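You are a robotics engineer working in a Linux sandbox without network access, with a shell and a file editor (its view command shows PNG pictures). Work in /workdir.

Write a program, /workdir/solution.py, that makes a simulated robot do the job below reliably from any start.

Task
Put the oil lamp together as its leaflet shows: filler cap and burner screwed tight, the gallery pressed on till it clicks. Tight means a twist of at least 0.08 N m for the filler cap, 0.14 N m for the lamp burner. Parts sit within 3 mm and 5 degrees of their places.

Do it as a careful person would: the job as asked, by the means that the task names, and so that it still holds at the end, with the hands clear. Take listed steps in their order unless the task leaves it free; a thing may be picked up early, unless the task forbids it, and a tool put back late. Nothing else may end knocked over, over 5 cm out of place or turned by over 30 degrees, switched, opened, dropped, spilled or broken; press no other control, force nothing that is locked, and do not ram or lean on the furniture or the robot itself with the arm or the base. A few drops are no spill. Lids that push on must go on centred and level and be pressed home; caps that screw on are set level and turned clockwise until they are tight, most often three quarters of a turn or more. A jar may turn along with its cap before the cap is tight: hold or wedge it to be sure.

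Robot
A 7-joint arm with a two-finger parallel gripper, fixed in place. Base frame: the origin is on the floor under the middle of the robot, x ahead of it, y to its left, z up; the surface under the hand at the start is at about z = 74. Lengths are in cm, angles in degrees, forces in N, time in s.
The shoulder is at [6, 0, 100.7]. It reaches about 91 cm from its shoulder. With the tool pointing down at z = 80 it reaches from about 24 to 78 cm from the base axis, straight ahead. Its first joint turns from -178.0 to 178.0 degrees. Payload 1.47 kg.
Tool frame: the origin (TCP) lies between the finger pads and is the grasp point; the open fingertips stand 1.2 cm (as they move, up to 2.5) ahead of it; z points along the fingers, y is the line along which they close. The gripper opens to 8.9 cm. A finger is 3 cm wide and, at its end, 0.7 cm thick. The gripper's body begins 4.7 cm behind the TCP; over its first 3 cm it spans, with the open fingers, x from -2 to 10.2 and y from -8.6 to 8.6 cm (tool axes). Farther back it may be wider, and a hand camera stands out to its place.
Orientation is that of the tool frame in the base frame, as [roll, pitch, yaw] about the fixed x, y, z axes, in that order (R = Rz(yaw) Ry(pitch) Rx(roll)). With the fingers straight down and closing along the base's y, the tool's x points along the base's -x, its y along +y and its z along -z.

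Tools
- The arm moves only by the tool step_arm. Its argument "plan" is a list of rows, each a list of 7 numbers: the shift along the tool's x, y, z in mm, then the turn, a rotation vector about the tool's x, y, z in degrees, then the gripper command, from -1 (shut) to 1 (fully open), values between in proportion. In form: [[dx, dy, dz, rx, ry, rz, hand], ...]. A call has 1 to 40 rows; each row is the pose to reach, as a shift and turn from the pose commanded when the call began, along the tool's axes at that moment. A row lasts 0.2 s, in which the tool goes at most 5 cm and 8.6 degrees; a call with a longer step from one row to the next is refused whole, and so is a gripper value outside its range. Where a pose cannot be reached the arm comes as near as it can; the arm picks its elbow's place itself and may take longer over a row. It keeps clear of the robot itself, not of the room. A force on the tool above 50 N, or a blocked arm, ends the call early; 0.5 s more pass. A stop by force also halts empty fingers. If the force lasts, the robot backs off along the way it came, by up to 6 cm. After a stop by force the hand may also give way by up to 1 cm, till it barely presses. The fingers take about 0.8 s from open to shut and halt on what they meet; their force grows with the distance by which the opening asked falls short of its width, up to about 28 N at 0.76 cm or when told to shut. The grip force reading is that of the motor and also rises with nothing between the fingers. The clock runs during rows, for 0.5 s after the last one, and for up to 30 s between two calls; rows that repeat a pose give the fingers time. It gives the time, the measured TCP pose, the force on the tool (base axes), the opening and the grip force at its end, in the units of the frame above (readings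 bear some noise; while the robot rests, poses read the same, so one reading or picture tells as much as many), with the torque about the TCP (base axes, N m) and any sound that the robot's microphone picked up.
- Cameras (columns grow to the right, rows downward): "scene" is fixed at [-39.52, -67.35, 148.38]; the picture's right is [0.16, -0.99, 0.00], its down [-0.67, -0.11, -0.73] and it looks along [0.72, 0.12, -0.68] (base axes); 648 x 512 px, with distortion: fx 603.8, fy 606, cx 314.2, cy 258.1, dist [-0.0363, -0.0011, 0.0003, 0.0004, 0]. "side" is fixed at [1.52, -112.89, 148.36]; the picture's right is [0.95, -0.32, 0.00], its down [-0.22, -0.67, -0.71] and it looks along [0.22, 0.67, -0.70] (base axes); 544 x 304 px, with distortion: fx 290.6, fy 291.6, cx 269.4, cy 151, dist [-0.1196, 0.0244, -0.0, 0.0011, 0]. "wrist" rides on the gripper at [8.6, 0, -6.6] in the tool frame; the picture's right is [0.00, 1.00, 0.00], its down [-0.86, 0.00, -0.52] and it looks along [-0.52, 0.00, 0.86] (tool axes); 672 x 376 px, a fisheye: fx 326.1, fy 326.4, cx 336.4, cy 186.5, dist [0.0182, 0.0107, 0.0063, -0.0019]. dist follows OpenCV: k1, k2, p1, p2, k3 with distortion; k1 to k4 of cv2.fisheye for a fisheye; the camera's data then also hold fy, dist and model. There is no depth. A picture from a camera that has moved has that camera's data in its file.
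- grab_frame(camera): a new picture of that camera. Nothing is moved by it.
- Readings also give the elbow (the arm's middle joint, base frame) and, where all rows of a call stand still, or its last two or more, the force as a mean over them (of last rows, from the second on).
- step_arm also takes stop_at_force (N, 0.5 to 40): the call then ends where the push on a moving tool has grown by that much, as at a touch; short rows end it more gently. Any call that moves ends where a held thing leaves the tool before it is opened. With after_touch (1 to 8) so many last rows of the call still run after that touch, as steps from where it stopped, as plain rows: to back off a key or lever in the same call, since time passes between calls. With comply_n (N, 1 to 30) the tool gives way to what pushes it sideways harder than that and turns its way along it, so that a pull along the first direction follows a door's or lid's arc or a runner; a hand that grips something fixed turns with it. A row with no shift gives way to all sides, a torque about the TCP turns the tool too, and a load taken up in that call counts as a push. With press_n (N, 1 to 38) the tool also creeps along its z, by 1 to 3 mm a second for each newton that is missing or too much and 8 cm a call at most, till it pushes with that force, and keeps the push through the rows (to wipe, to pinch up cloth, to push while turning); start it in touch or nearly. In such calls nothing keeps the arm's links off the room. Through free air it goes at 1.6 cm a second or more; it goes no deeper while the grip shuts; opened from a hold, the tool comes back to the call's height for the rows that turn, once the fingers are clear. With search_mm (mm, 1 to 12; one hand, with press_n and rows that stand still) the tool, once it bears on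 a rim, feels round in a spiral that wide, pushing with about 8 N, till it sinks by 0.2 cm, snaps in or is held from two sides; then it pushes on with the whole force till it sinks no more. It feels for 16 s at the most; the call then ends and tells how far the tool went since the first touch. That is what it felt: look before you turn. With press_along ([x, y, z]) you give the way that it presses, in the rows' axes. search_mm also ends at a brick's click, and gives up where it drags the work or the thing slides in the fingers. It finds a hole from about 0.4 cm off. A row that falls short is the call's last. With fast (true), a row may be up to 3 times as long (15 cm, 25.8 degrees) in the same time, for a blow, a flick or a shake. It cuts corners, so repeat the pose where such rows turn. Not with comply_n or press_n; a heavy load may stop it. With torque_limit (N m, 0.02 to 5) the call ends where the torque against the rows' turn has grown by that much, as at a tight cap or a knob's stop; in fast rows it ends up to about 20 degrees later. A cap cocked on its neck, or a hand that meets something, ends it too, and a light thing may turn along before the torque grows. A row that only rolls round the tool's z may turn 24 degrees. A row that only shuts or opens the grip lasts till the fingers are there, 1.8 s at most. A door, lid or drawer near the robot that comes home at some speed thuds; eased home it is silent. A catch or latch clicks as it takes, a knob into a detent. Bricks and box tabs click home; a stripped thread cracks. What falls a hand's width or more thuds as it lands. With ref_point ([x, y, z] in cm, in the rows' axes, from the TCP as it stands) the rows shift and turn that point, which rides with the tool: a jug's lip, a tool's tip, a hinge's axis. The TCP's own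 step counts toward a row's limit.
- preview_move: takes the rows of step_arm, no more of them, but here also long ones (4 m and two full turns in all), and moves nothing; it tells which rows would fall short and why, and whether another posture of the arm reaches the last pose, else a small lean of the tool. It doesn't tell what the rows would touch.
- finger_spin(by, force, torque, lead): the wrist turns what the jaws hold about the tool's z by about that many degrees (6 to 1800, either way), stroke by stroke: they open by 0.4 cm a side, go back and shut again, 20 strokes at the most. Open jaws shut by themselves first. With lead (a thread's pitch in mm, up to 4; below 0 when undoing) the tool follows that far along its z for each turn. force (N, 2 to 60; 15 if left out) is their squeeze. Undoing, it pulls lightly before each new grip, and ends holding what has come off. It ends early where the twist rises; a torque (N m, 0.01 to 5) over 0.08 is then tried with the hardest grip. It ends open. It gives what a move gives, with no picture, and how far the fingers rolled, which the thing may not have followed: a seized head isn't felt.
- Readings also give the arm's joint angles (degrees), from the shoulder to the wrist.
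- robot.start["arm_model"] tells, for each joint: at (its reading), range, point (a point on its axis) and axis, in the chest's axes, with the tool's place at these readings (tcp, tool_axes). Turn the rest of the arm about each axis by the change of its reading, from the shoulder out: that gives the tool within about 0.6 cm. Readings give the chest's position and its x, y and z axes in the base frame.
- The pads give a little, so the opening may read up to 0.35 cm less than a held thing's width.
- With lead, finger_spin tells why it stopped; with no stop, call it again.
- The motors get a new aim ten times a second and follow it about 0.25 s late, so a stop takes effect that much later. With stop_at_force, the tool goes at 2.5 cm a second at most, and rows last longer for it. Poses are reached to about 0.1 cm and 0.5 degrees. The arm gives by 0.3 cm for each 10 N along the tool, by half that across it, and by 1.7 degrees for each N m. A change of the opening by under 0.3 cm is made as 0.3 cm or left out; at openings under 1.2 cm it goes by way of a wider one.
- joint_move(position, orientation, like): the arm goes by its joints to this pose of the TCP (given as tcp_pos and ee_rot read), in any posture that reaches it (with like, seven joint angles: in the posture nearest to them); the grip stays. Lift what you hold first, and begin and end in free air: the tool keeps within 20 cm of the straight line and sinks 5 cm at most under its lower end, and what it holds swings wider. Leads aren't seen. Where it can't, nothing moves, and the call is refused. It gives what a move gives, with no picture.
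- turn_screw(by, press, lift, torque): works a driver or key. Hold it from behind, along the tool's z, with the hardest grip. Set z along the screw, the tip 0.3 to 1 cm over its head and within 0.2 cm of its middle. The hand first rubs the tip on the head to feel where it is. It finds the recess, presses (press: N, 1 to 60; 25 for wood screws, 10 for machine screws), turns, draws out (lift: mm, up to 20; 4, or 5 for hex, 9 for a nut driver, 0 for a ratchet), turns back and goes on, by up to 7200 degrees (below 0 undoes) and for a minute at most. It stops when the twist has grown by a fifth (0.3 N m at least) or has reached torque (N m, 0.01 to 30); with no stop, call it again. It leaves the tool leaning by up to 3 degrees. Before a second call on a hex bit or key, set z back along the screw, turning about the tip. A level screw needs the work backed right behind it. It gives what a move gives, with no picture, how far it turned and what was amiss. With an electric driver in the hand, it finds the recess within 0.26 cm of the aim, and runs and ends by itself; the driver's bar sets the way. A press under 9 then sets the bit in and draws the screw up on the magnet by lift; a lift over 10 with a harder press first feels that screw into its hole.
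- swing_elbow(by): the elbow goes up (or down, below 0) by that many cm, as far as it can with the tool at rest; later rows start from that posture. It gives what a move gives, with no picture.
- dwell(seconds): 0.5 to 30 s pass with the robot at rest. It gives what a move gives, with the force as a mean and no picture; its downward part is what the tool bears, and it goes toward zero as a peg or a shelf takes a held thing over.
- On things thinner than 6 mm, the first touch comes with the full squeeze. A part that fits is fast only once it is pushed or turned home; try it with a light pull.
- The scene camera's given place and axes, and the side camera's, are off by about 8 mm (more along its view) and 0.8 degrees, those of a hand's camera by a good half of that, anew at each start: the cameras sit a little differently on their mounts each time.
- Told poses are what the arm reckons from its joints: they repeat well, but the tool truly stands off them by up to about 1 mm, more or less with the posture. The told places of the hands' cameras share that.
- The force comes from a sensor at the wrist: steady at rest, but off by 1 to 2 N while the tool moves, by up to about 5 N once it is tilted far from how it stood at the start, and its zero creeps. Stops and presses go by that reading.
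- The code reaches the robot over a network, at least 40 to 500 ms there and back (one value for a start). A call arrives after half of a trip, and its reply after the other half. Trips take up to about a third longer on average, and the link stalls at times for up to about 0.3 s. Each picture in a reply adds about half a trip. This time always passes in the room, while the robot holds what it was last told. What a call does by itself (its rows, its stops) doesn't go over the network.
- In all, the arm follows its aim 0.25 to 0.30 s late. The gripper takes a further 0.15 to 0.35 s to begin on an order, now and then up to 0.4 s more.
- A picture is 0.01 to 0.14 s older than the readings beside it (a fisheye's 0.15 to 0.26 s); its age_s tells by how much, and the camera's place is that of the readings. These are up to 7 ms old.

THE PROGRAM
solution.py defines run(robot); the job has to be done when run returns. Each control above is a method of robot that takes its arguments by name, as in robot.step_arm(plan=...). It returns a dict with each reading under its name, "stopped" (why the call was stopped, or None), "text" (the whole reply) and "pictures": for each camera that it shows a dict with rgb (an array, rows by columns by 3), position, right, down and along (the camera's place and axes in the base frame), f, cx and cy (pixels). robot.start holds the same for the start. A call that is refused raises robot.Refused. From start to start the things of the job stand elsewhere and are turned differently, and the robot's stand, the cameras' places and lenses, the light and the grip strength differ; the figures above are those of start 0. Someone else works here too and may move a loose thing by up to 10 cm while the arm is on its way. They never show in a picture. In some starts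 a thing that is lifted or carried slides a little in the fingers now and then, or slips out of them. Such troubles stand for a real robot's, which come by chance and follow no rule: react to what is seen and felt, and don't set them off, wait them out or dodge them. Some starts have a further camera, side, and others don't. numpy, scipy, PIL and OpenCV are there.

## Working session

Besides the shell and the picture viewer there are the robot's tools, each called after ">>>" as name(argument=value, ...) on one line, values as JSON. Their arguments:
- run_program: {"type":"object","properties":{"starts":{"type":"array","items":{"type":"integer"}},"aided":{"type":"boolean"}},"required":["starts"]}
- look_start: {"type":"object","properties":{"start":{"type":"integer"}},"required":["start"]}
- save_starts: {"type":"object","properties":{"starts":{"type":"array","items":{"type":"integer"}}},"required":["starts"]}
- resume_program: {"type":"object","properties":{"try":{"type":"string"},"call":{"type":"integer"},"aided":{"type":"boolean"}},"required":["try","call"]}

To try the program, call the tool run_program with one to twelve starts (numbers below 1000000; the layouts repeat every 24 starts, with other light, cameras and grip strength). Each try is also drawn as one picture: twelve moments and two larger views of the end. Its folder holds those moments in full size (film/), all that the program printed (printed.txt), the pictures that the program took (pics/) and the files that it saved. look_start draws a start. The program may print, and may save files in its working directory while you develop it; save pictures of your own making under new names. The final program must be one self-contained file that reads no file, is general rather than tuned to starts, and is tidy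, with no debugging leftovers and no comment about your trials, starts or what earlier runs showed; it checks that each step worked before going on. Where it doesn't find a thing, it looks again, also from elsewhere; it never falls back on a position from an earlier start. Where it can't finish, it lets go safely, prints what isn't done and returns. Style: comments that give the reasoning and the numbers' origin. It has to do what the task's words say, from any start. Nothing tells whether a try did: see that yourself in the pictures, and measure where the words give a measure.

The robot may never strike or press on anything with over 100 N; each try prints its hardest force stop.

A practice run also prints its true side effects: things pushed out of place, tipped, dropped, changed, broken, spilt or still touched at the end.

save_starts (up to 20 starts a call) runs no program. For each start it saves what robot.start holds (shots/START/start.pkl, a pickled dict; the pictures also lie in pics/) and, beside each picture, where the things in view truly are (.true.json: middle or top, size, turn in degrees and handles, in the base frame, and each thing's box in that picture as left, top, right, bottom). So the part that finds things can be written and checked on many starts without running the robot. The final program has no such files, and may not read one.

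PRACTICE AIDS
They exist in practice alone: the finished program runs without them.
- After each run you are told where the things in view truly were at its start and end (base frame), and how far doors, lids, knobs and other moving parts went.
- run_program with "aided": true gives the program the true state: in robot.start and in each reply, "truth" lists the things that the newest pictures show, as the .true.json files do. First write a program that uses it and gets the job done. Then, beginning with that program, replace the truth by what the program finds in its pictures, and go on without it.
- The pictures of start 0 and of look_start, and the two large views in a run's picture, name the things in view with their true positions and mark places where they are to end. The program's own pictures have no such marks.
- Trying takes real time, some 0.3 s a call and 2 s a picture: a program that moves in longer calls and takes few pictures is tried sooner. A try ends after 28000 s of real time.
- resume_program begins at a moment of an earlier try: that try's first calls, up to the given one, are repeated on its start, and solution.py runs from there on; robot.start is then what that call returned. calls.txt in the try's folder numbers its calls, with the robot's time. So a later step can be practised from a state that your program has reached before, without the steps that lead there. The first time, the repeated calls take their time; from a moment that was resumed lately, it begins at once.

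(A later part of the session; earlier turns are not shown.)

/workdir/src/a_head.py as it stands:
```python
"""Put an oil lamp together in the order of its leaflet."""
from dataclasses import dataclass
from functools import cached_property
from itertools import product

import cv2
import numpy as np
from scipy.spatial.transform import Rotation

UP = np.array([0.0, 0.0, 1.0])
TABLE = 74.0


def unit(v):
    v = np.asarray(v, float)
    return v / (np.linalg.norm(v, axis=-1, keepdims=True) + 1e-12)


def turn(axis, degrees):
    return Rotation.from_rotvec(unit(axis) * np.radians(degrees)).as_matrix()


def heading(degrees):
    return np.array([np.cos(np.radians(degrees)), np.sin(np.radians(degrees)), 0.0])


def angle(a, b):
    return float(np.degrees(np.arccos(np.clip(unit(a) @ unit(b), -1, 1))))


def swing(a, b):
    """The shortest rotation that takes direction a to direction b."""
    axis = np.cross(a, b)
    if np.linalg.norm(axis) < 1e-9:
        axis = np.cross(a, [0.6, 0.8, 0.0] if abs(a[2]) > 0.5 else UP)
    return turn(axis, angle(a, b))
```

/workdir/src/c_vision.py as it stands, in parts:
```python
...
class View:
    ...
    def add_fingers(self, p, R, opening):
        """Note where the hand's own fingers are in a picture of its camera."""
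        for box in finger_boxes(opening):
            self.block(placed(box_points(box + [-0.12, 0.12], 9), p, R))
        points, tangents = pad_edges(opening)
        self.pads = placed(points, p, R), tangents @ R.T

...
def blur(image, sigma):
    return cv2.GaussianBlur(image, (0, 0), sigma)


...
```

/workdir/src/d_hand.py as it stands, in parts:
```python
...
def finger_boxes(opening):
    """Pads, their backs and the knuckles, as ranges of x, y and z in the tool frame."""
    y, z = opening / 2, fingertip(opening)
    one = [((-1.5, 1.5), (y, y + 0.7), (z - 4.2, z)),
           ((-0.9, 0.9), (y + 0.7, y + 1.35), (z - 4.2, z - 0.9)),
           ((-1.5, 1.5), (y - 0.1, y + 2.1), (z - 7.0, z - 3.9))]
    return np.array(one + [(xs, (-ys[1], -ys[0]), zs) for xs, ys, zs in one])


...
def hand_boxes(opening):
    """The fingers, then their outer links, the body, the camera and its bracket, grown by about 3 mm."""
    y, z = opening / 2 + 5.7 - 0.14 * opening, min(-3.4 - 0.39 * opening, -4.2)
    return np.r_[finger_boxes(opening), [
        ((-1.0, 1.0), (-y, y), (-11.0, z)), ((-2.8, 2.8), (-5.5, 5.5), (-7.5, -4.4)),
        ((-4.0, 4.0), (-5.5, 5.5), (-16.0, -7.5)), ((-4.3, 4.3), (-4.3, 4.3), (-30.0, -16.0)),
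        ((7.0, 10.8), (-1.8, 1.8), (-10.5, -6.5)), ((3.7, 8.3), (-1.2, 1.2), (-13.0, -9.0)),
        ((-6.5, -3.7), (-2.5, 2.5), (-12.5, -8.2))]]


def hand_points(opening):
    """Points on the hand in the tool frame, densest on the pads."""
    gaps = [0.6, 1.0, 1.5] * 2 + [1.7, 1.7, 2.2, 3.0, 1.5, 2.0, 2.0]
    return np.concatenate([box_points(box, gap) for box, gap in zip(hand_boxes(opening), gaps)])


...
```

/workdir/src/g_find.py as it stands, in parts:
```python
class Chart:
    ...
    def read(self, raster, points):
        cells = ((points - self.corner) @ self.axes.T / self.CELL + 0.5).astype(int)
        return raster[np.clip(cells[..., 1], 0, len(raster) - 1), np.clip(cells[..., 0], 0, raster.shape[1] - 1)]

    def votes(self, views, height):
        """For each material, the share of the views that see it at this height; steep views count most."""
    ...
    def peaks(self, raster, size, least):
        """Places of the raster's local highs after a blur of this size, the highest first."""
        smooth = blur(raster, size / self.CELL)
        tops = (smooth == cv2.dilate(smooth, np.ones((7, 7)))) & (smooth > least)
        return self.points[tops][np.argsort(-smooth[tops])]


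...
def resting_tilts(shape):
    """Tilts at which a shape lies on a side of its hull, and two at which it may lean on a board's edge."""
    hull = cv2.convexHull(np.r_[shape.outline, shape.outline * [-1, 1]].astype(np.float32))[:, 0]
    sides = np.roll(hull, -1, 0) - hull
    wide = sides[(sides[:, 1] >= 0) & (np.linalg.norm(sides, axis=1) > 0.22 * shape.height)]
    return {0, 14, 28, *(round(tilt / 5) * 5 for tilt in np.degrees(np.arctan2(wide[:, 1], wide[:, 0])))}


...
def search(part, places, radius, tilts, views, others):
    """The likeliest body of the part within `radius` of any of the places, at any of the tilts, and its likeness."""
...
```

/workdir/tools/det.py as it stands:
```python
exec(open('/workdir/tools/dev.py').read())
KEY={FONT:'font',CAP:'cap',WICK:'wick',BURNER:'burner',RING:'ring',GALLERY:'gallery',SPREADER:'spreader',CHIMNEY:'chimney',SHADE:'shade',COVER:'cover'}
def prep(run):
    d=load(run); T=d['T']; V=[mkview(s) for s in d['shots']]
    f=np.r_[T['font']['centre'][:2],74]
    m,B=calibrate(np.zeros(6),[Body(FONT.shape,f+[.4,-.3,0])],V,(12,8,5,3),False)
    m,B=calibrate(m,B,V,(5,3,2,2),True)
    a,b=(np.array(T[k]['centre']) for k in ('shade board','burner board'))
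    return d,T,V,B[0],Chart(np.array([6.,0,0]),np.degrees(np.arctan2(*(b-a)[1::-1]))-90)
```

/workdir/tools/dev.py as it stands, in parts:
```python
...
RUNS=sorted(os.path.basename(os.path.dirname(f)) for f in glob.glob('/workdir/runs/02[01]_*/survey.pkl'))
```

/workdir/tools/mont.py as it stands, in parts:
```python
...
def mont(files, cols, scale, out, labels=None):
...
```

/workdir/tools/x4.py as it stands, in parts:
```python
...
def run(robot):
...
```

View /workdir/v/a.png

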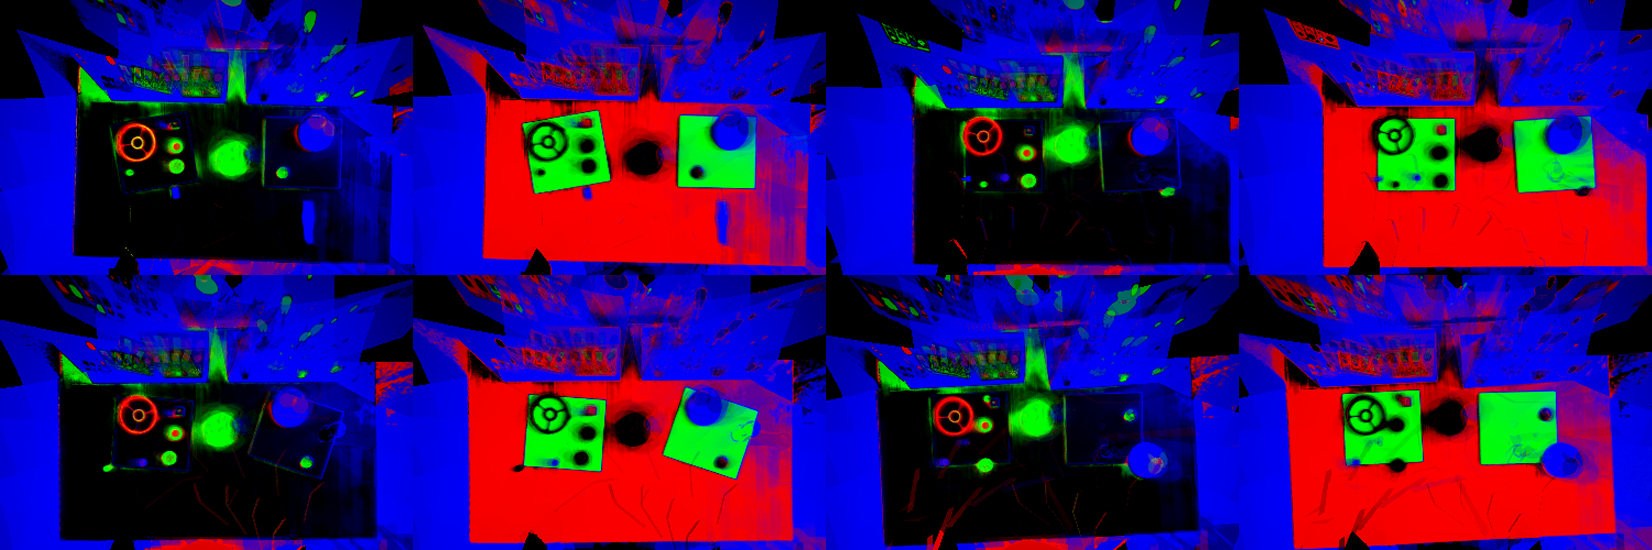

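```bash
cd /workdir; cat >> src/g_find.py <<'EOF'


def floor_heights(chart, views):
    """The height of all that isn't a loose part: the table, its boards, the block on one, the leaflets and walls."""
    low, level, high = (chart.votes(views, TABLE + height) for height in (0, 1, 2.6))
    heights = np.full(low["wood"].shape, TABLE, np.float32)
    for outline in boards(level["green"]):
        board = cv2.fillConvexPoly(np.zeros(heights.shape, np.uint8), np.round(outline).astype(np.int32), 1)
        heights[board > 0] = TABLE + 1
        block = cv2.morphologyEx((high["wood"] > 0.5) * cv2.erode(board, np.ones((5, 5))), cv2.MORPH_OPEN, np.ones((3, 3)))
        heights[cv2.dilate(block, np.ones((5, 5))) > 0] = TABLE + 2.7
    # Going outward, the table is free up to where paper or wall begins. The median passes over single parts.
    start = int(20 / chart.CELL)
    free = np.where(heights > TABLE, 1.0, np.minimum(0.3 * low["brass"] + 3 * (low["wood"] + low["green"]) - 1, 1))
    foot = start + np.cumsum(np.where(free > 0, free, 3 * free)[start:], 0).argmax(0)
    foot = minimum_filter(median_filter(foot, int(30 / chart.CELL)), 7)
    # The leaflets lean back by 27 degrees; 23 and a cm of margin are assumed.
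    beyond = (np.arange(len(heights))[:, None] - foot) * chart.CELL + 1
    return np.maximum(heights, TABLE + 2.35 * beyond)


def boards(green):
    """Corner cells of the two largest green patches, each squared off over what stands on it."""
    patches = cv2.findContours((green > 0.5).astype(np.uint8), cv2.RETR_EXTERNAL, cv2.CHAIN_APPROX_NONE)[0]
    return [cv2.boxPoints(cv2.minAreaRect(patch)) for patch in sorted(patches, key=cv2.contourArea)[-2:]]


def detect(part, chart, open_ground, votes, views, others):
    """The part's body anywhere on the open ground, or None."""
    shape = part.shape
    for other in others:
        open_ground = open_ground & (np.linalg.norm((chart.points - other.middle)[..., :2], axis=2) > other.shape.radius)
    if shape.clear:
        # Glass has no colour of its own, so the ground is gone over tile by tile.
        places, radius = chart.points[::15, ::15][open_ground[::15, ::15]], 3.0
    else:
        looks = (votes[part.material] + 0.5 * votes["dark"] * (part.material != "dark")) * open_ground
        size = 0.5 * shape.radius
        places = chart.peaks(looks - blur(looks, 3 * size / chart.CELL), size, 0.04)
        places, radius = places[chart.read(open_ground, places)][:8], 0.6 + 0.3 * shape.bound
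    score, body = search(part, places, radius, {0}, views, others)
    if score < SURE:
        score, body = max((score, body), search(part, places, radius, resting_tilts(shape), views, others), key=lambda entry: entry[0])
    return score, body
EOF
sed -i 's/^from scipy.spatial/from scipy.ndimage import median_filter, minimum_filter\nfrom scipy.spatial/' src/a_head.py
python3 - <<'EOF'
s=open('/workdir/src/c_vision.py').read()
s=s.replace("        for box in finger_boxes(opening):\n","        for box in finger_boxes(opening):\n")
open('/workdir/src/c_vision.py','w').write(s)
s=open('/workdir/src/d_hand.py').read()
s=s.replace("((-1.5, 1.5), (y - 0.1, y + 2.1), (z - 7.0, z - 3.9))]","((-1.5, 1.5), (y - 0.1, y + 2.1), (z - 7.0, z - 3.9)),\n           ((-1.0, 1.0), (y + 2.1, y + 5.7 - 0.14 * opening), (-11.0, min(z - 5.2, -4.2)))]")
s=s.replace('''"""Pads, their backs and the knuckles, as''','''"""Pads, their backs, the knuckles and the outer links, as''')
old=s[s.index('    """The fingers, then'):s.index("((-4.0, 4.0)")]
s=s.replace(old,'''    """The fingers, then the body, the wrist, the camera, its bracket and the box across from it, grown by 3 mm."""
    return np.r_[finger_boxes(opening), [
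        ((-2.8, 2.8), (-5.5, 5.5), (-7.5, -4.4)),
        ''')
s=s.replace("gaps = [0.6, 1.0, 1.5] * 2 + [1.7, 1.7, 2.2,","gaps = [0.6, 1.0, 1.5, 2.0] * 2 + [1.7, 2.2,")
open('/workdir/src/d_hand.py','w').write(s)
EOF
cat > tools/det1.py <<'EOF'
exec(open('/workdir/tools/det.py').read())
SURE=float(os.environ.get('SURE',9))
def one(run):
    d,T,V,font,C=prep(run); H=floor_heights(C,V); votes=C.votes(V,TABLE+1.7); found=[font]; out=run[4:]+' '
    for p in (SHADE,RING,BURNER,GALLERY,COVER,WICK,SPREADER,CAP,CHIMNEY):
        t=time.time(); 
        if p is CHIMNEY: s,b=search(p,C.points[::15,::15][(H<TABLE+3)[::15,::15]],3,{0},V,found)
        else: s,b=detect(p,C,H<TABLE+3,votes,V,found)
        tr=T[KEY[p]]
        if b is None: out+=f'{KEY[p]} NONE | '; continue
        e=np.linalg.norm(b.middle-tr['centre']); ea=angle(b.axis,UP)-tr['tilt']
        if p is WICK: ea=min(abs(ea),abs(180-angle(b.axis,UP)-tr['tilt']))
        out+=f"{KEY[p][:3]} {s:.2f}"+(f" t{tr['tilt']:.0f}" if tr['tilt'] else '')+(f' E{e:.1f}/{ea:.0f}' if e>0.3 or abs(ea)>4 else '')+f' {time.time()-t:.0f}s|'
        found.append(b)
    return out,np.clip((H-TABLE)*30,0,255).astype(np.uint8)[::-1,::-1]
from multiprocessing import Pool
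cv2.setNumThreads(1)
runs=[r for r in RUNS if any(a in r for a in sys.argv[1:])]
with Pool(2) as P: R=P.map(one,runs,1)
for o,_ in R: print(o)
mont([cv2.cvtColor(h.copy(),cv2.COLOR_GRAY2BGR) for _,h in R],4,0.8,'v/a.png')
EOF
export OMP_NUM_THREADS=1 OPENBLAS_NUM_THREADS=1; time python3 tools/det1.py 021
```

```text
start13 sha 0.37 9s|rin 0.37 12s|bur 0.41 t25 6s|gal 0.40 5s|cov 0.44 3s|wic 0.53 2s|spr 0.14 E42.9/169 3s|cap 0.51 E0.0/7 3s|chi 0.26 3s|
start14 sha 0.37 10s|rin 0.37 14s|bur 0.40 6s|gal 0.40 5s|cov 0.32 t30 3s|wic 0.51 2s|spr 0.29 t90 E0.6/-66 3s|cap 0.52 E0.0/8 2s|chi 0.23 3s|
start17 sha 0.39 E71.5/121 7s|rin 0.37 16s|bur 0.38 6s|gal 0.39 4s|cov 0.45 E0.2/5 3s|wic 0.50 2s|spr 0.13 E25.3/170 3s|cap 0.39 t90 2s|chi 0.24 3s|
start18 sha 0.34 7s|rin 0.38 9s|bur 0.39 t21 7s|gal 0.40 5s|cov 0.44 E0.1/6 3s|wic 0.51 2s|spr 0.36 E0.6/23 3s|cap 0.36 t180 E0.1/-6 2s|chi 0.18 3s|
start21 sha 0.35 11s|rin 0.39 11s|bur 0.40 6s|gal 0.39 5s|cov 0.44 3s|wic 0.48 2s|spr 0.09 E17.8/27 2s|cap 0.40 t180 3s|chi 0.23 3s|
start22 sha 0.37 7s|rin 0.34 t11 11s|bur 0.41 4s|gal 0.40 4s|cov 0.43 3s|wic 0.52 2s|spr 0.14 E26.5/171 2s|cap 0.43 t180 E0.1/-6 2s|chi 0.25 3s|
start23 sha 0.32 6s|rin 0.37 7s|bur 0.40 E0.1/5 5s|gal 0.39 4s|cov 0.43 3s|wic 0.44 t90 2s|spr 0.15 E29.5/14 3s|cap 0.49 E0.1/8 2s|chi 0.19 3s|
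start24 sha 0.36 6s|rin 0.37 8s|bur 0.42 6s|gal 0.41 4s|cov 0.44 E0.1/6 3s|wic 0.47 t90 2s|spr 0.09 E13.7/4 3s|cap 0.50 E0.2/5 3s|chi 0.14 t95 E20.9/-94 3s|
start28 sha 0.35 8s|rin 0.36 E0.4/0 11s|bur 0.41 5s|gal 0.40 5s|cov 0.20 E0.0/8 3s|wic 0.47 2s|spr 0.23 t78 3s|cap 0.45 E0.2/10 2s|chi 0.20 3s|
start29 sha 0.39 t5 E70.8/116 8s|rin 0.16 E60.3/27 8s|bur 0.41 t21 6s|gal 0.41 5s|cov 0.26 E0.1/5 3s|wic 0.51 2s|spr 0.12 E37.3/170 3s|cap 0.43 E0.2/7 3s|chi 0.21 3s|
start33 sha 0.38 9s|rin 0.36 t13 8s|bur 0.41 5s|gal 0.38 4s|cov 0.41 3s|wic 0.50 2s|spr 0.31 t74 2s|cap 0.41 E0.2/12 2s|chi 0.26 3s|
real	4m12.751s
user	7m27.516s
sys	0m20.962s
```

View /workdir/v/a.png

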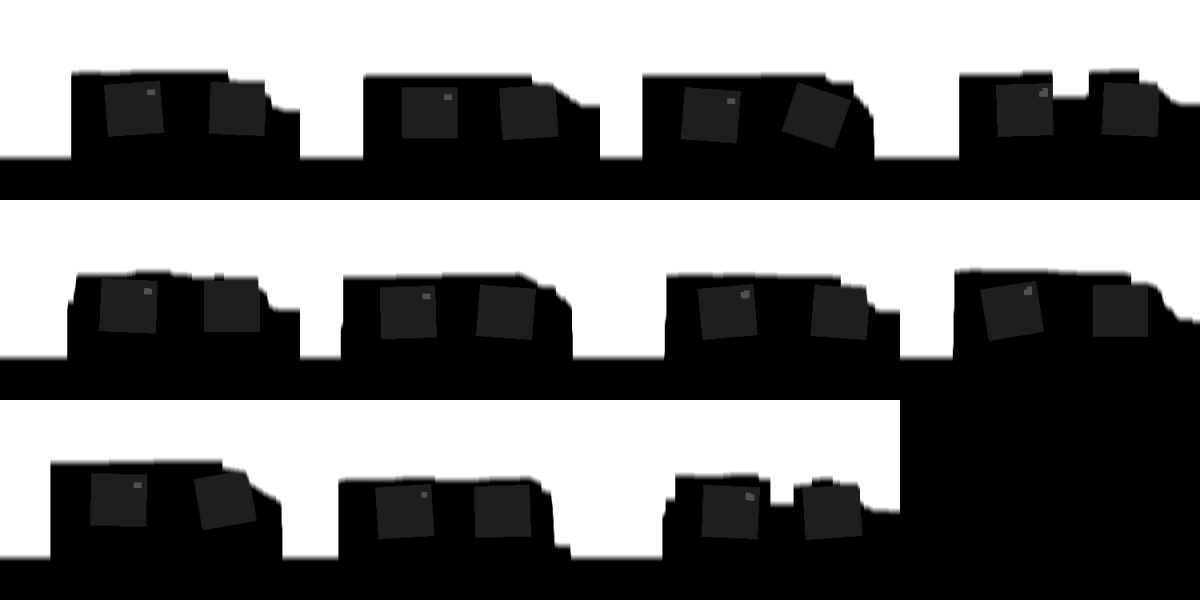

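```bash
cd /workdir; ls; ls src tools; wc -l src/*
```

```text
pics
runs
shots
solution.py
src
start0
tools
v
src:
a_head.py
b_shape.py
c_vision.py
d_hand.py
e_arm.py
f_parts.py
g_find.py

tools:
base.py
build.py
det.py
det1.py
dev.py
fit0.py
fit1.py
geo.py
kin.py
mont.py
show.py
x1.py
x2.py
x3.py
x4.py
xlib.py
   37 src/a_head.py
  125 src/b_shape.py
  225 src/c_vision.py
   61 src/d_hand.py
  125 src/e_arm.py
   46 src/f_parts.py
  147 src/g_find.py
  766 total
```

```bash
cd /workdir; cat src/a_head.py src/b_shape.py src/c_vision.py
```

```text
"""Put an oil lamp together in the order of its leaflet."""
from dataclasses import dataclass
from functools import cached_property
from itertools import product

import cv2
import numpy as np
from scipy.ndimage import median_filter, minimum_filter
from scipy.spatial.transform import Rotation

UP = np.array([0.0, 0.0, 1.0])
TABLE = 74.0


def unit(v):
    v = np.asarray(v, float)
    return v / (np.linalg.norm(v, axis=-1, keepdims=True) + 1e-12)


def turn(axis, degrees):
    return Rotation.from_rotvec(unit(axis) * np.radians(degrees)).as_matrix()


def heading(degrees):
    return np.array([np.cos(np.radians(degrees)), np.sin(np.radians(degrees)), 0.0])


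def angle(a, b):
    return float(np.degrees(np.arccos(np.clip(unit(a) @ unit(b), -1, 1))))


def swing(a, b):
    """The shortest rotation that takes direction a to direction b."""
    axis = np.cross(a, b)
    if np.linalg.norm(axis) < 1e-9:
        axis = np.cross(a, [0.6, 0.8, 0.0] if abs(a[2]) > 0.5 else UP)
    return turn(axis, angle(a, b))


def spread(counts):
    """For items with these counts: each item's index that often, and even shares between 0 and 1."""
    counts = counts.astype(int)
    index = np.repeat(np.arange(len(counts)), counts)
    return index, (np.arange(len(index)) - (np.cumsum(counts) - counts)[index] + 0.5) / counts[index]


def spun(rz, phi):
    return np.stack([rz[:, 0] * np.cos(phi), rz[:, 0] * np.sin(phi), rz[:, 1]], 1)


class Shape:
    """A turned part: closed outlines of (radius, height), counterclockwise."""

    CELL, HALO = 0.04, 4.0

    def __init__(self, *loops, clear=False):
        loops = [np.array(loop, float) for loop in loops]
        self.outline, self.clear = np.concatenate(loops), clear
        self.radius, self.height = self.outline.max(0)
        self.bound = np.hypot(self.radius, self.height / 2)
        sides = [np.roll(loop, -1, 0) - loop for loop in loops]
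        self.sides = np.concatenate(sides)
        self.normals = unit(self.sides[:, ::-1] * [1, -1])
        self.before = unit(np.concatenate([np.roll(s, 1, 0) for s in sides])[:, ::-1] * [1, -1])
        self.sharp = (self.normals * self.before).sum(1) < np.cos(np.radians(50))
        # A table of the signed distance to the part, over radius and height.
        solid = np.zeros([int(size / self.CELL) for size in (self.height + 2 * self.HALO, self.radius + self.HALO)], np.uint8)
        for loop in loops:
            cv2.fillPoly(solid, [np.round((loop + [0, self.HALO]) / self.CELL).astype(np.int32)], 1)
        outside, inside = (cv2.distanceTransform(m, cv2.DIST_L2, cv2.DIST_MASK_PRECISE) for m in (1 - solid, solid))
        self.gaps = (outside - inside + solid) * self.CELL

    def distance(self, points):
        """Signed distance from points in the part's own frame, up to HALO."""
        rows, columns = self.gaps.shape
        row = np.clip((points[..., 2] + self.HALO) / self.CELL + 0.5, 0, rows - 1).astype(int)
        column = np.minimum(np.hypot(points[..., 0], points[..., 1]) / self.CELL + 0.5, columns - 1).astype(int)
        return self.gaps[row, column]

    def skin(self, gap):
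        """Points about `gap` apart on the part's surface."""
        k, share = spread(np.ceil(np.linalg.norm(self.sides, axis=1) / gap))
        rz = np.r_[self.outline, self.outline[k] + self.sides[k] * share[:, None]]
        k, share = spread(np.ceil(2 * np.pi * rz[:, 0] / gap))
        return spun(rz[k], 2 * np.pi * share)

    def hides(self, points, eye):
        """Which points the part hides from the eye, all in the part's own frame."""
        rays = unit(eye - points)
        middle = np.array([0, 0, self.height / 2]) - points
        miss = (middle ** 2).sum(1) - np.maximum((middle * rays).sum(1), 0) ** 2
        near = np.flatnonzero(miss < self.bound ** 2)
        (x, y, z), (dx, dy, dz) = points[near].T[..., None], rays[near].T[..., None]
        # Each side of the outline sweeps a cone, which a ray meets at the roots of a quadratic.
        (nr, nz), (r0, z0) = self.normals.T, self.outline.T
        level, climb = nr * r0 + nz * (z0 - z), -nz * dz
        a = nr ** 2 * (dx * dx + dy * dy) - climb ** 2
        b = nr ** 2 * (x * dx + y * dy) - level * climb
        square = b * b - a * (nr ** 2 * (x * x + y * y) - level ** 2)
        hidden = np.zeros(len(points), bool)
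        for sign in (1, -1):
            t = (sign * np.sqrt(np.maximum(square, 0)) - b) / (a + 1e-12)
            dr, dh = np.hypot(x + t * dx, y + t * dy) - r0, z + t * dz - z0
            share = (dr * self.sides[:, 0] + dh * self.sides[:, 1]) / (self.sides ** 2).sum(1)
            on_side = (np.abs(dr * nr + dh * nz) < 1e-3) & (share >= 0) & (share <= 1)
            hidden[near] |= (on_side & (t > 0.25)).any(1)
        return hidden

    def edges(self, eye, gap):
        """Points on the rims and contours that the eye sees, and their tangents."""
        far, bearing = np.hypot(eye[0], eye[1]) + 1e-6, np.arctan2(eye[1], eye[0])
        # A rim shows where one of its two faces turns away, or where it is a sharp crease.
        k, share = spread(np.ceil(2 * np.pi * self.outline[:, 0] / gap))
        phi, rz = share * 2 * np.pi, self.outline[k]
        sight = np.stack([far * np.cos(phi) - rz[:, 0], eye[2] - rz[:, 1]], 1)
        a, b = (self.normals[k] * sight).sum(1), (self.before[k] * sight).sum(1)
        keep = (a * b < 0) | (self.sharp[k] & ((a > 0) | self.clear))
        phi = phi[keep] + bearing
        points, tangents = [spun(rz[keep], phi)], [np.c_[-np.sin(phi), np.cos(phi), 0 * phi]]
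        # A wall's contour lies where the line of sight grazes it.
        k, share = spread(np.round(np.linalg.norm(self.sides, axis=1) / gap))
        rz, n = self.outline[k] + self.sides[k] * share[:, None], self.normals[k]
        cosine = (n[:, 0] * rz[:, 0] - n[:, 1] * (eye[2] - rz[:, 1])) / (n[:, 0] * far + 1e-9)
        keep = (np.abs(cosine) < 1) & (n[:, 0] > 0.05)
        for sign in (1, -1):
            phi = bearing + sign * np.arccos(cosine[keep])
            points.append(spun(rz[keep], phi))
            tangents.append(spun(unit(self.sides[k[keep]]), phi))
        points, tangents = np.concatenate(points), np.concatenate(tangents)
        seen = np.ones(len(points), bool) if self.clear else ~self.hides(points, eye)
        return points[seen], tangents[seen]


class Body:
    """A shape at a place: the middle of its underside, and the direction of its axis."""

    def __init__(self, shape, base, axis=UP):
        self.shape, self.base, self.axis = shape, np.array(base, float), unit(axis)
        self.frame = swing(UP, self.axis)

    def at(self, height):
        return self.base + self.axis * height

    @property
    def middle(self):
        return self.at(self.shape.height / 2)

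    def moved(self, rotation, shift):
        return Body(self.shape, rotation @ self.base + shift, rotation @ self.axis)

    def local(self, points):
        return (points - self.base) @ self.frame

    def distance(self, points):
        return self.shape.distance(self.local(points))

    def hides(self, points, eye):
        return self.shape.hides(self.local(points), self.local(eye))

    def edges(self, eye, gap):
        points, tangents = self.shape.edges(self.local(eye), gap)
        return points @ self.frame.T + self.base, tangents @ self.frame.T


# Shadows and highlights change the brightness alone, so a change of hue counts more.
HUE_WEIGHT = 2.45
# A change from one pixel to the next, as a share of the light there, that wood grain doesn't reach.
FAINT_EDGE = 0.1


class View:
    """A picture with its camera; `mount` corrects the told place and axes of the camera."""

    def __init__(self, picture, mount=np.zeros(6)):
        self.lens = {k: picture.get(k) for k in ("f", "fy", "cx", "cy", "dist", "model")}
        self.told = np.array(picture["position"], float), np.array([picture[k] for k in ("right", "down", "along")])
        self.image = blur(picture["rgb"].astype(np.float32), 0.6)
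        self.light = blur(self.image.mean(2), 4) + 25
        self.blocked = np.zeros(self.light.shape, np.uint8)
        self.correct(mount)

    def add_fingers(self, p, R, opening):
        """Note where the hand's own fingers are in a picture of its camera."""
        for box in finger_boxes(opening):
            self.block(placed(box_points(box + [-0.12, 0.12], 9), p, R))
        points, tangents = pad_edges(opening)
        self.pads = placed(points, p, R), tangents @ R.T

    def correct(self, mount):
        position, axes = self.told
        self.eye = position + mount[:3] @ axes
        self.axes = Rotation.from_rotvec(mount[3:]).as_matrix().T @ axes

    def project(self, points):
        x, y, z = np.moveaxis((points - self.eye) @ self.axes.T, -1, 0)
        k = self.lens["dist"]
        if self.lens["model"] == "fisheye":
            r = np.sqrt(x * x + y * y) + 1e-9
            theta = np.minimum(np.arctan2(r, z), 1.5)
            t = theta * theta
            scale = theta * (1 + t * (k[0] + t * (k[1] + t * (k[2] + t * k[3])))) / r
        else:
            z = np.maximum(z, 1e-3)
            t = np.minimum((x * x + y * y) / (z * z), 2.0)
            scale = (1 + t * (k[0] + t * k[1])) / z
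        return np.stack([self.lens["f"] * x * scale + self.lens["cx"], self.lens["fy"] * y * scale + self.lens["cy"]], -1)

    def block(self, points):
        """Ignore the pixels that a convex thing with these points covers."""
        cv2.fillConvexPoly(self.blocked, cv2.convexHull(np.round(self.project(points)).astype(np.int32)), 1)

    def shows(self, pixels, border=4):
        rows, columns = self.blocked.shape
        u, v = pixels[..., 0], pixels[..., 1]
        inside = (u > border) & (u < columns - border) & (v > border) & (v < rows - border)
        return inside & (self.blocked[np.clip(v, 0, rows - 1).astype(int), np.clip(u, 0, columns - 1).astype(int)] == 0)

    def pixel_size(self, point):
        return np.linalg.norm(point - self.eye) / self.lens["f"]

    @cached_property
    def materials(self):
        """For each material, how much each pixel looks like it (0 to 1).

        Colour ratios don't change with the exposure; the table's wood serves as the colour chart.
        """
        logs = np.log(self.image + 12)
        red, blue, level = logs[..., 0] - logs[..., 1], logs[..., 2] - logs[..., 1], logs[..., 1].copy()
        wooden = (np.abs(red - 0.3) < 0.12) & (np.abs(blue + 0.55) < 0.27) & (level > 3.8)
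        if wooden.mean() > 0.05:
            red -= np.median(red[wooden]) - 0.3
        level -= np.median(level[wooden] if wooden.mean() > 0.05 else level)

        def above(x, limit, width):
            return np.clip((x - limit) / width + 0.5, 0, 1)

        lit, brass = above(level, -1.05, 0.3), above(-blue, 0.92, 0.2) * above(red, 0.0, 0.1)
        return {"brass": brass, "dark": 1 - lit, "green": above(-red, 0.03, 0.06) * lit * above(blue, -0.6, 0.2),
                "wood": above(red, 0.21, 0.05) * (1 - brass) * lit,
                "pale": above(red, -0.06, 0.06) * above(-red, -0.22, 0.04) * above(blue, -0.42, 0.1) * lit}

    @cached_property
    def lines(self):
        """Cosine and sine of twice the direction of edges, scaled by how far they stand out from texture."""
        tint = unit(self.image + 10).astype(np.float32)
        changes = []
        for order in ((1, 0), (0, 1)):
            change = cv2.Sobel(self.image, cv2.CV_32F, *order, scale=1 / 8) / self.light[..., None]
            brighter = (change * tint).sum(2, keepdims=True) * tint
            changes.append(brighter + HUE_WEIGHT * (change - brighter))
        x, y = changes
        xx, yy, xy = (x * x).sum(2), (y * y).sum(2), (x * y).sum(2)
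        field = np.dstack([xx - yy, 2 * xy]) / (xx + yy + FAINT_EDGE ** 2)[..., None]
        return blur(field, 0.8) - 0.7 * blur(field, 4)

    def outline(self, body, others=(), gap=3.0):
        """Visible edge points of a body: in space, in the picture, and their normals there."""
        points, tangents = body.edges(self.eye, gap * self.pixel_size(body.middle))
        keep = self.shows(self.project(points))
        keep[keep] = ~self.hidden(points[keep], others)
        return self.trace(points[keep], tangents[keep])

    def trace(self, points, tangents):
        pixels = self.project(points)
        return points, pixels, unit(self.project(points + 0.01 * tangents) - pixels)[:, ::-1] * [1, -1]

    def hidden(self, points, bodies):
        hidden = np.zeros(len(points), bool)
        for body in bodies:
            if not body.shape.clear:
                hidden |= body.hides(points, self.eye)
        return hidden

    def agreement(self, pixels, normals):
        """For each point: about 0.5 where an edge runs across its normal, 0 on plain or cluttered ground."""
        x, y = normals.T
        found = sample(self.lines, pixels)
        return found[..., 0] * (x * x - y * y) + found[..., 1] * 2 * x * y

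    def find_edges(self, pixels, normals, reach):
        """Along each normal, the offset in pixels of the likeliest edge, and how far to trust it."""
        steps = np.arange(-2 * np.ceil(reach) - 4, 2 * np.ceil(reach) + 5) / 2
        lines = pixels[:, None] + normals[:, None] * steps[:, None]
        beside = normals[:, None, ::-1] * [1.2, -1.2]
        colours = sum(sample(self.image, lines + k * beside) for k in (-1, 0, 1)) / 3
        change = colours[:, 2:] - colours[:, :-2]
        brighter = (change * unit(colours[:, 1:-1] + 10)).sum(2)
        strength = np.sqrt(brighter ** 2 + HUE_WEIGHT ** 2 * np.maximum((change ** 2).sum(2) - brighter ** 2, 0))
        strength /= sample(self.light, pixels[:, None])
        a, b, c = strength[:, :-2], strength[:, 1:-1], strength[:, 2:]
        offsets = steps[2:-2] + 0.25 * (a - c) / np.minimum(a - 2 * b + c, -1e-9)
        trust = b * b / (b * b + FAINT_EDGE ** 2)
        merit = np.where((b >= a) & (b > c), trust * b ** 0.3 * np.exp(-(steps[2:-2] / reach) ** 2), 0)
        best = np.arange(len(pixels)), merit.argmax(1)
        found = merit[best] > 0
        return np.where(found, offsets[best], 0), trust[best] * found

    def equations(self, points, pixels, normals, reach):
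        """For edge points: their pixels of offset for each cm along x, y and z, the offsets found, and weights."""
        if len(points) == 0:
            return np.zeros((0, 3)), np.zeros(0), np.zeros(0)
        offsets, trust = self.find_edges(pixels, normals, reach)
        moved = self.project(points[:, None] + 0.01 * np.eye(3))
        lever = ((moved - pixels[:, None]) * normals[:, None]).sum(2) / 0.01
        # Neighbouring edge points err alike, so each counts as good to one pixel only.
        return lever, offsets, trust / (1 + (offsets / (0.45 * reach)) ** 2)


def blur(image, sigma):
    return cv2.GaussianBlur(image, (0, 0), sigma)


def sample(image, pixels):
    """The image at an array of pixel places."""
    grid = np.asarray(pixels, np.float32).reshape(-1, max(pixels.shape[-2], 1), 2)
    if not grid.size:
        return np.zeros(pixels.shape[:-1] + image.shape[2:])
    values = cv2.remap(image, grid, None, cv2.INTER_LINEAR, borderMode=cv2.BORDER_REPLICATE)
    return values.reshape(pixels.shape[:-1] + image.shape[2:])


def without(bodies, *left_out):
    return [body for body in bodies if all(body is not other for other in left_out)]


def fit(bodies, views, others=(), slack=(1, 1, 1, 20, 20), axes=np.eye(3), reaches=(5, 3, 2, 2)):
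    """Move bodies as one till their edges meet those in the views.

    `slack` is how far they may be off: cm along the columns of `axes`, then degrees about the first two.
    """
    prior = np.diag(1 / np.r_[slack[:3], np.radians(slack[3:])] ** 2)
    total = np.zeros(5)
    for reach in reaches:
        normal, right, middle = prior.copy(), -prior @ total, bodies[0].middle
        for view, body in product(views, bodies):
            points, pixels, normals = view.outline(body, [*others, *without(bodies, body)])
            lever, offsets, weights = view.equations(points, pixels, normals, reach)
            rows = np.c_[lever @ axes, np.cross(points - middle, lever) @ axes[:, :2]]
            normal += rows.T @ (rows * weights[:, None])
            right += rows.T @ (offsets * weights)
        step = np.linalg.solve(normal, right)
        total += step
        rotation = Rotation.from_rotvec(axes[:, :2] @ step[3:]).as_matrix()
        bodies = [body.moved(rotation, middle - rotation @ middle + axes @ step[:3]) for body in bodies]
    return bodies


def scan(body, shifts, views, others=()):
    """How well the views' edges bear out the body, for each of these shifts of it."""
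    total, count = np.zeros(len(shifts)), 20
    for view in views:
        points, _, normals = view.outline(body, others, gap=3.0 if len(shifts) == 1 else 2.5 + body.shape.bound)
        total += view.agreement(view.project(points + shifts[:, None]), normals).sum(1)
        count += len(points)
    return total / count


def support(body, views, others=()):
    return scan(body, np.zeros((1, 3)), views, others)[0]


def calibrate(mount, bodies, views, reaches, with_pads):
    """Fit the hand camera's mount together with the places of upright bodies, the first of them on the table.

    The mount's error turns with the hand and the bodies don't, which tells the two apart.
    The finger pads, close to the lens, then tell a shift of the camera from a turn.
    """
    prior = np.diag(1 / np.r_[0.35, 0.35, 0.6, np.radians([0.4] * 3), 5, 5, 0.3, [5] * (3 * len(bodies) - 3)] ** 2)
    for reach in reaches:
        normal, right = prior.copy(), -prior[:, :9] @ np.r_[mount, 0, 0, bodies[0].base[2] - TABLE]
        for view, k in product(views, range(-with_pads, len(bodies))):
            traced = view.outline(bodies[k], without(bodies, bodies[k])) if k >= 0 else view.trace(*view.pads)
            lever, offsets, weights = view.equations(*traced, reach if k >= 0 else 1.5 * reach)
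            rows = np.zeros((len(lever), len(prior)))
            rows[:, :6] = -np.c_[lever @ view.axes.T, np.cross(traced[0] - view.eye, lever) @ view.axes.T]
            if k >= 0:
                rows[:, 6 + 3 * k:9 + 3 * k] = lever
            # The arm's own error is common to a whole view, so its many points are worth only a few.
            weights = weights * min(1, (40 if k >= 0 else 8) / (len(lever) + 1))
            normal += rows.T @ (rows * weights[:, None])
            right += rows.T @ (offsets * weights)
        step = np.linalg.solve(normal, right)
        mount = mount + step[:6]
        bodies = [body.moved(np.eye(3), shift) for body, shift in zip(bodies, step[6:].reshape(-1, 3))]
        for view in views:
            view.correct(mount)
    return mount, bodies
```

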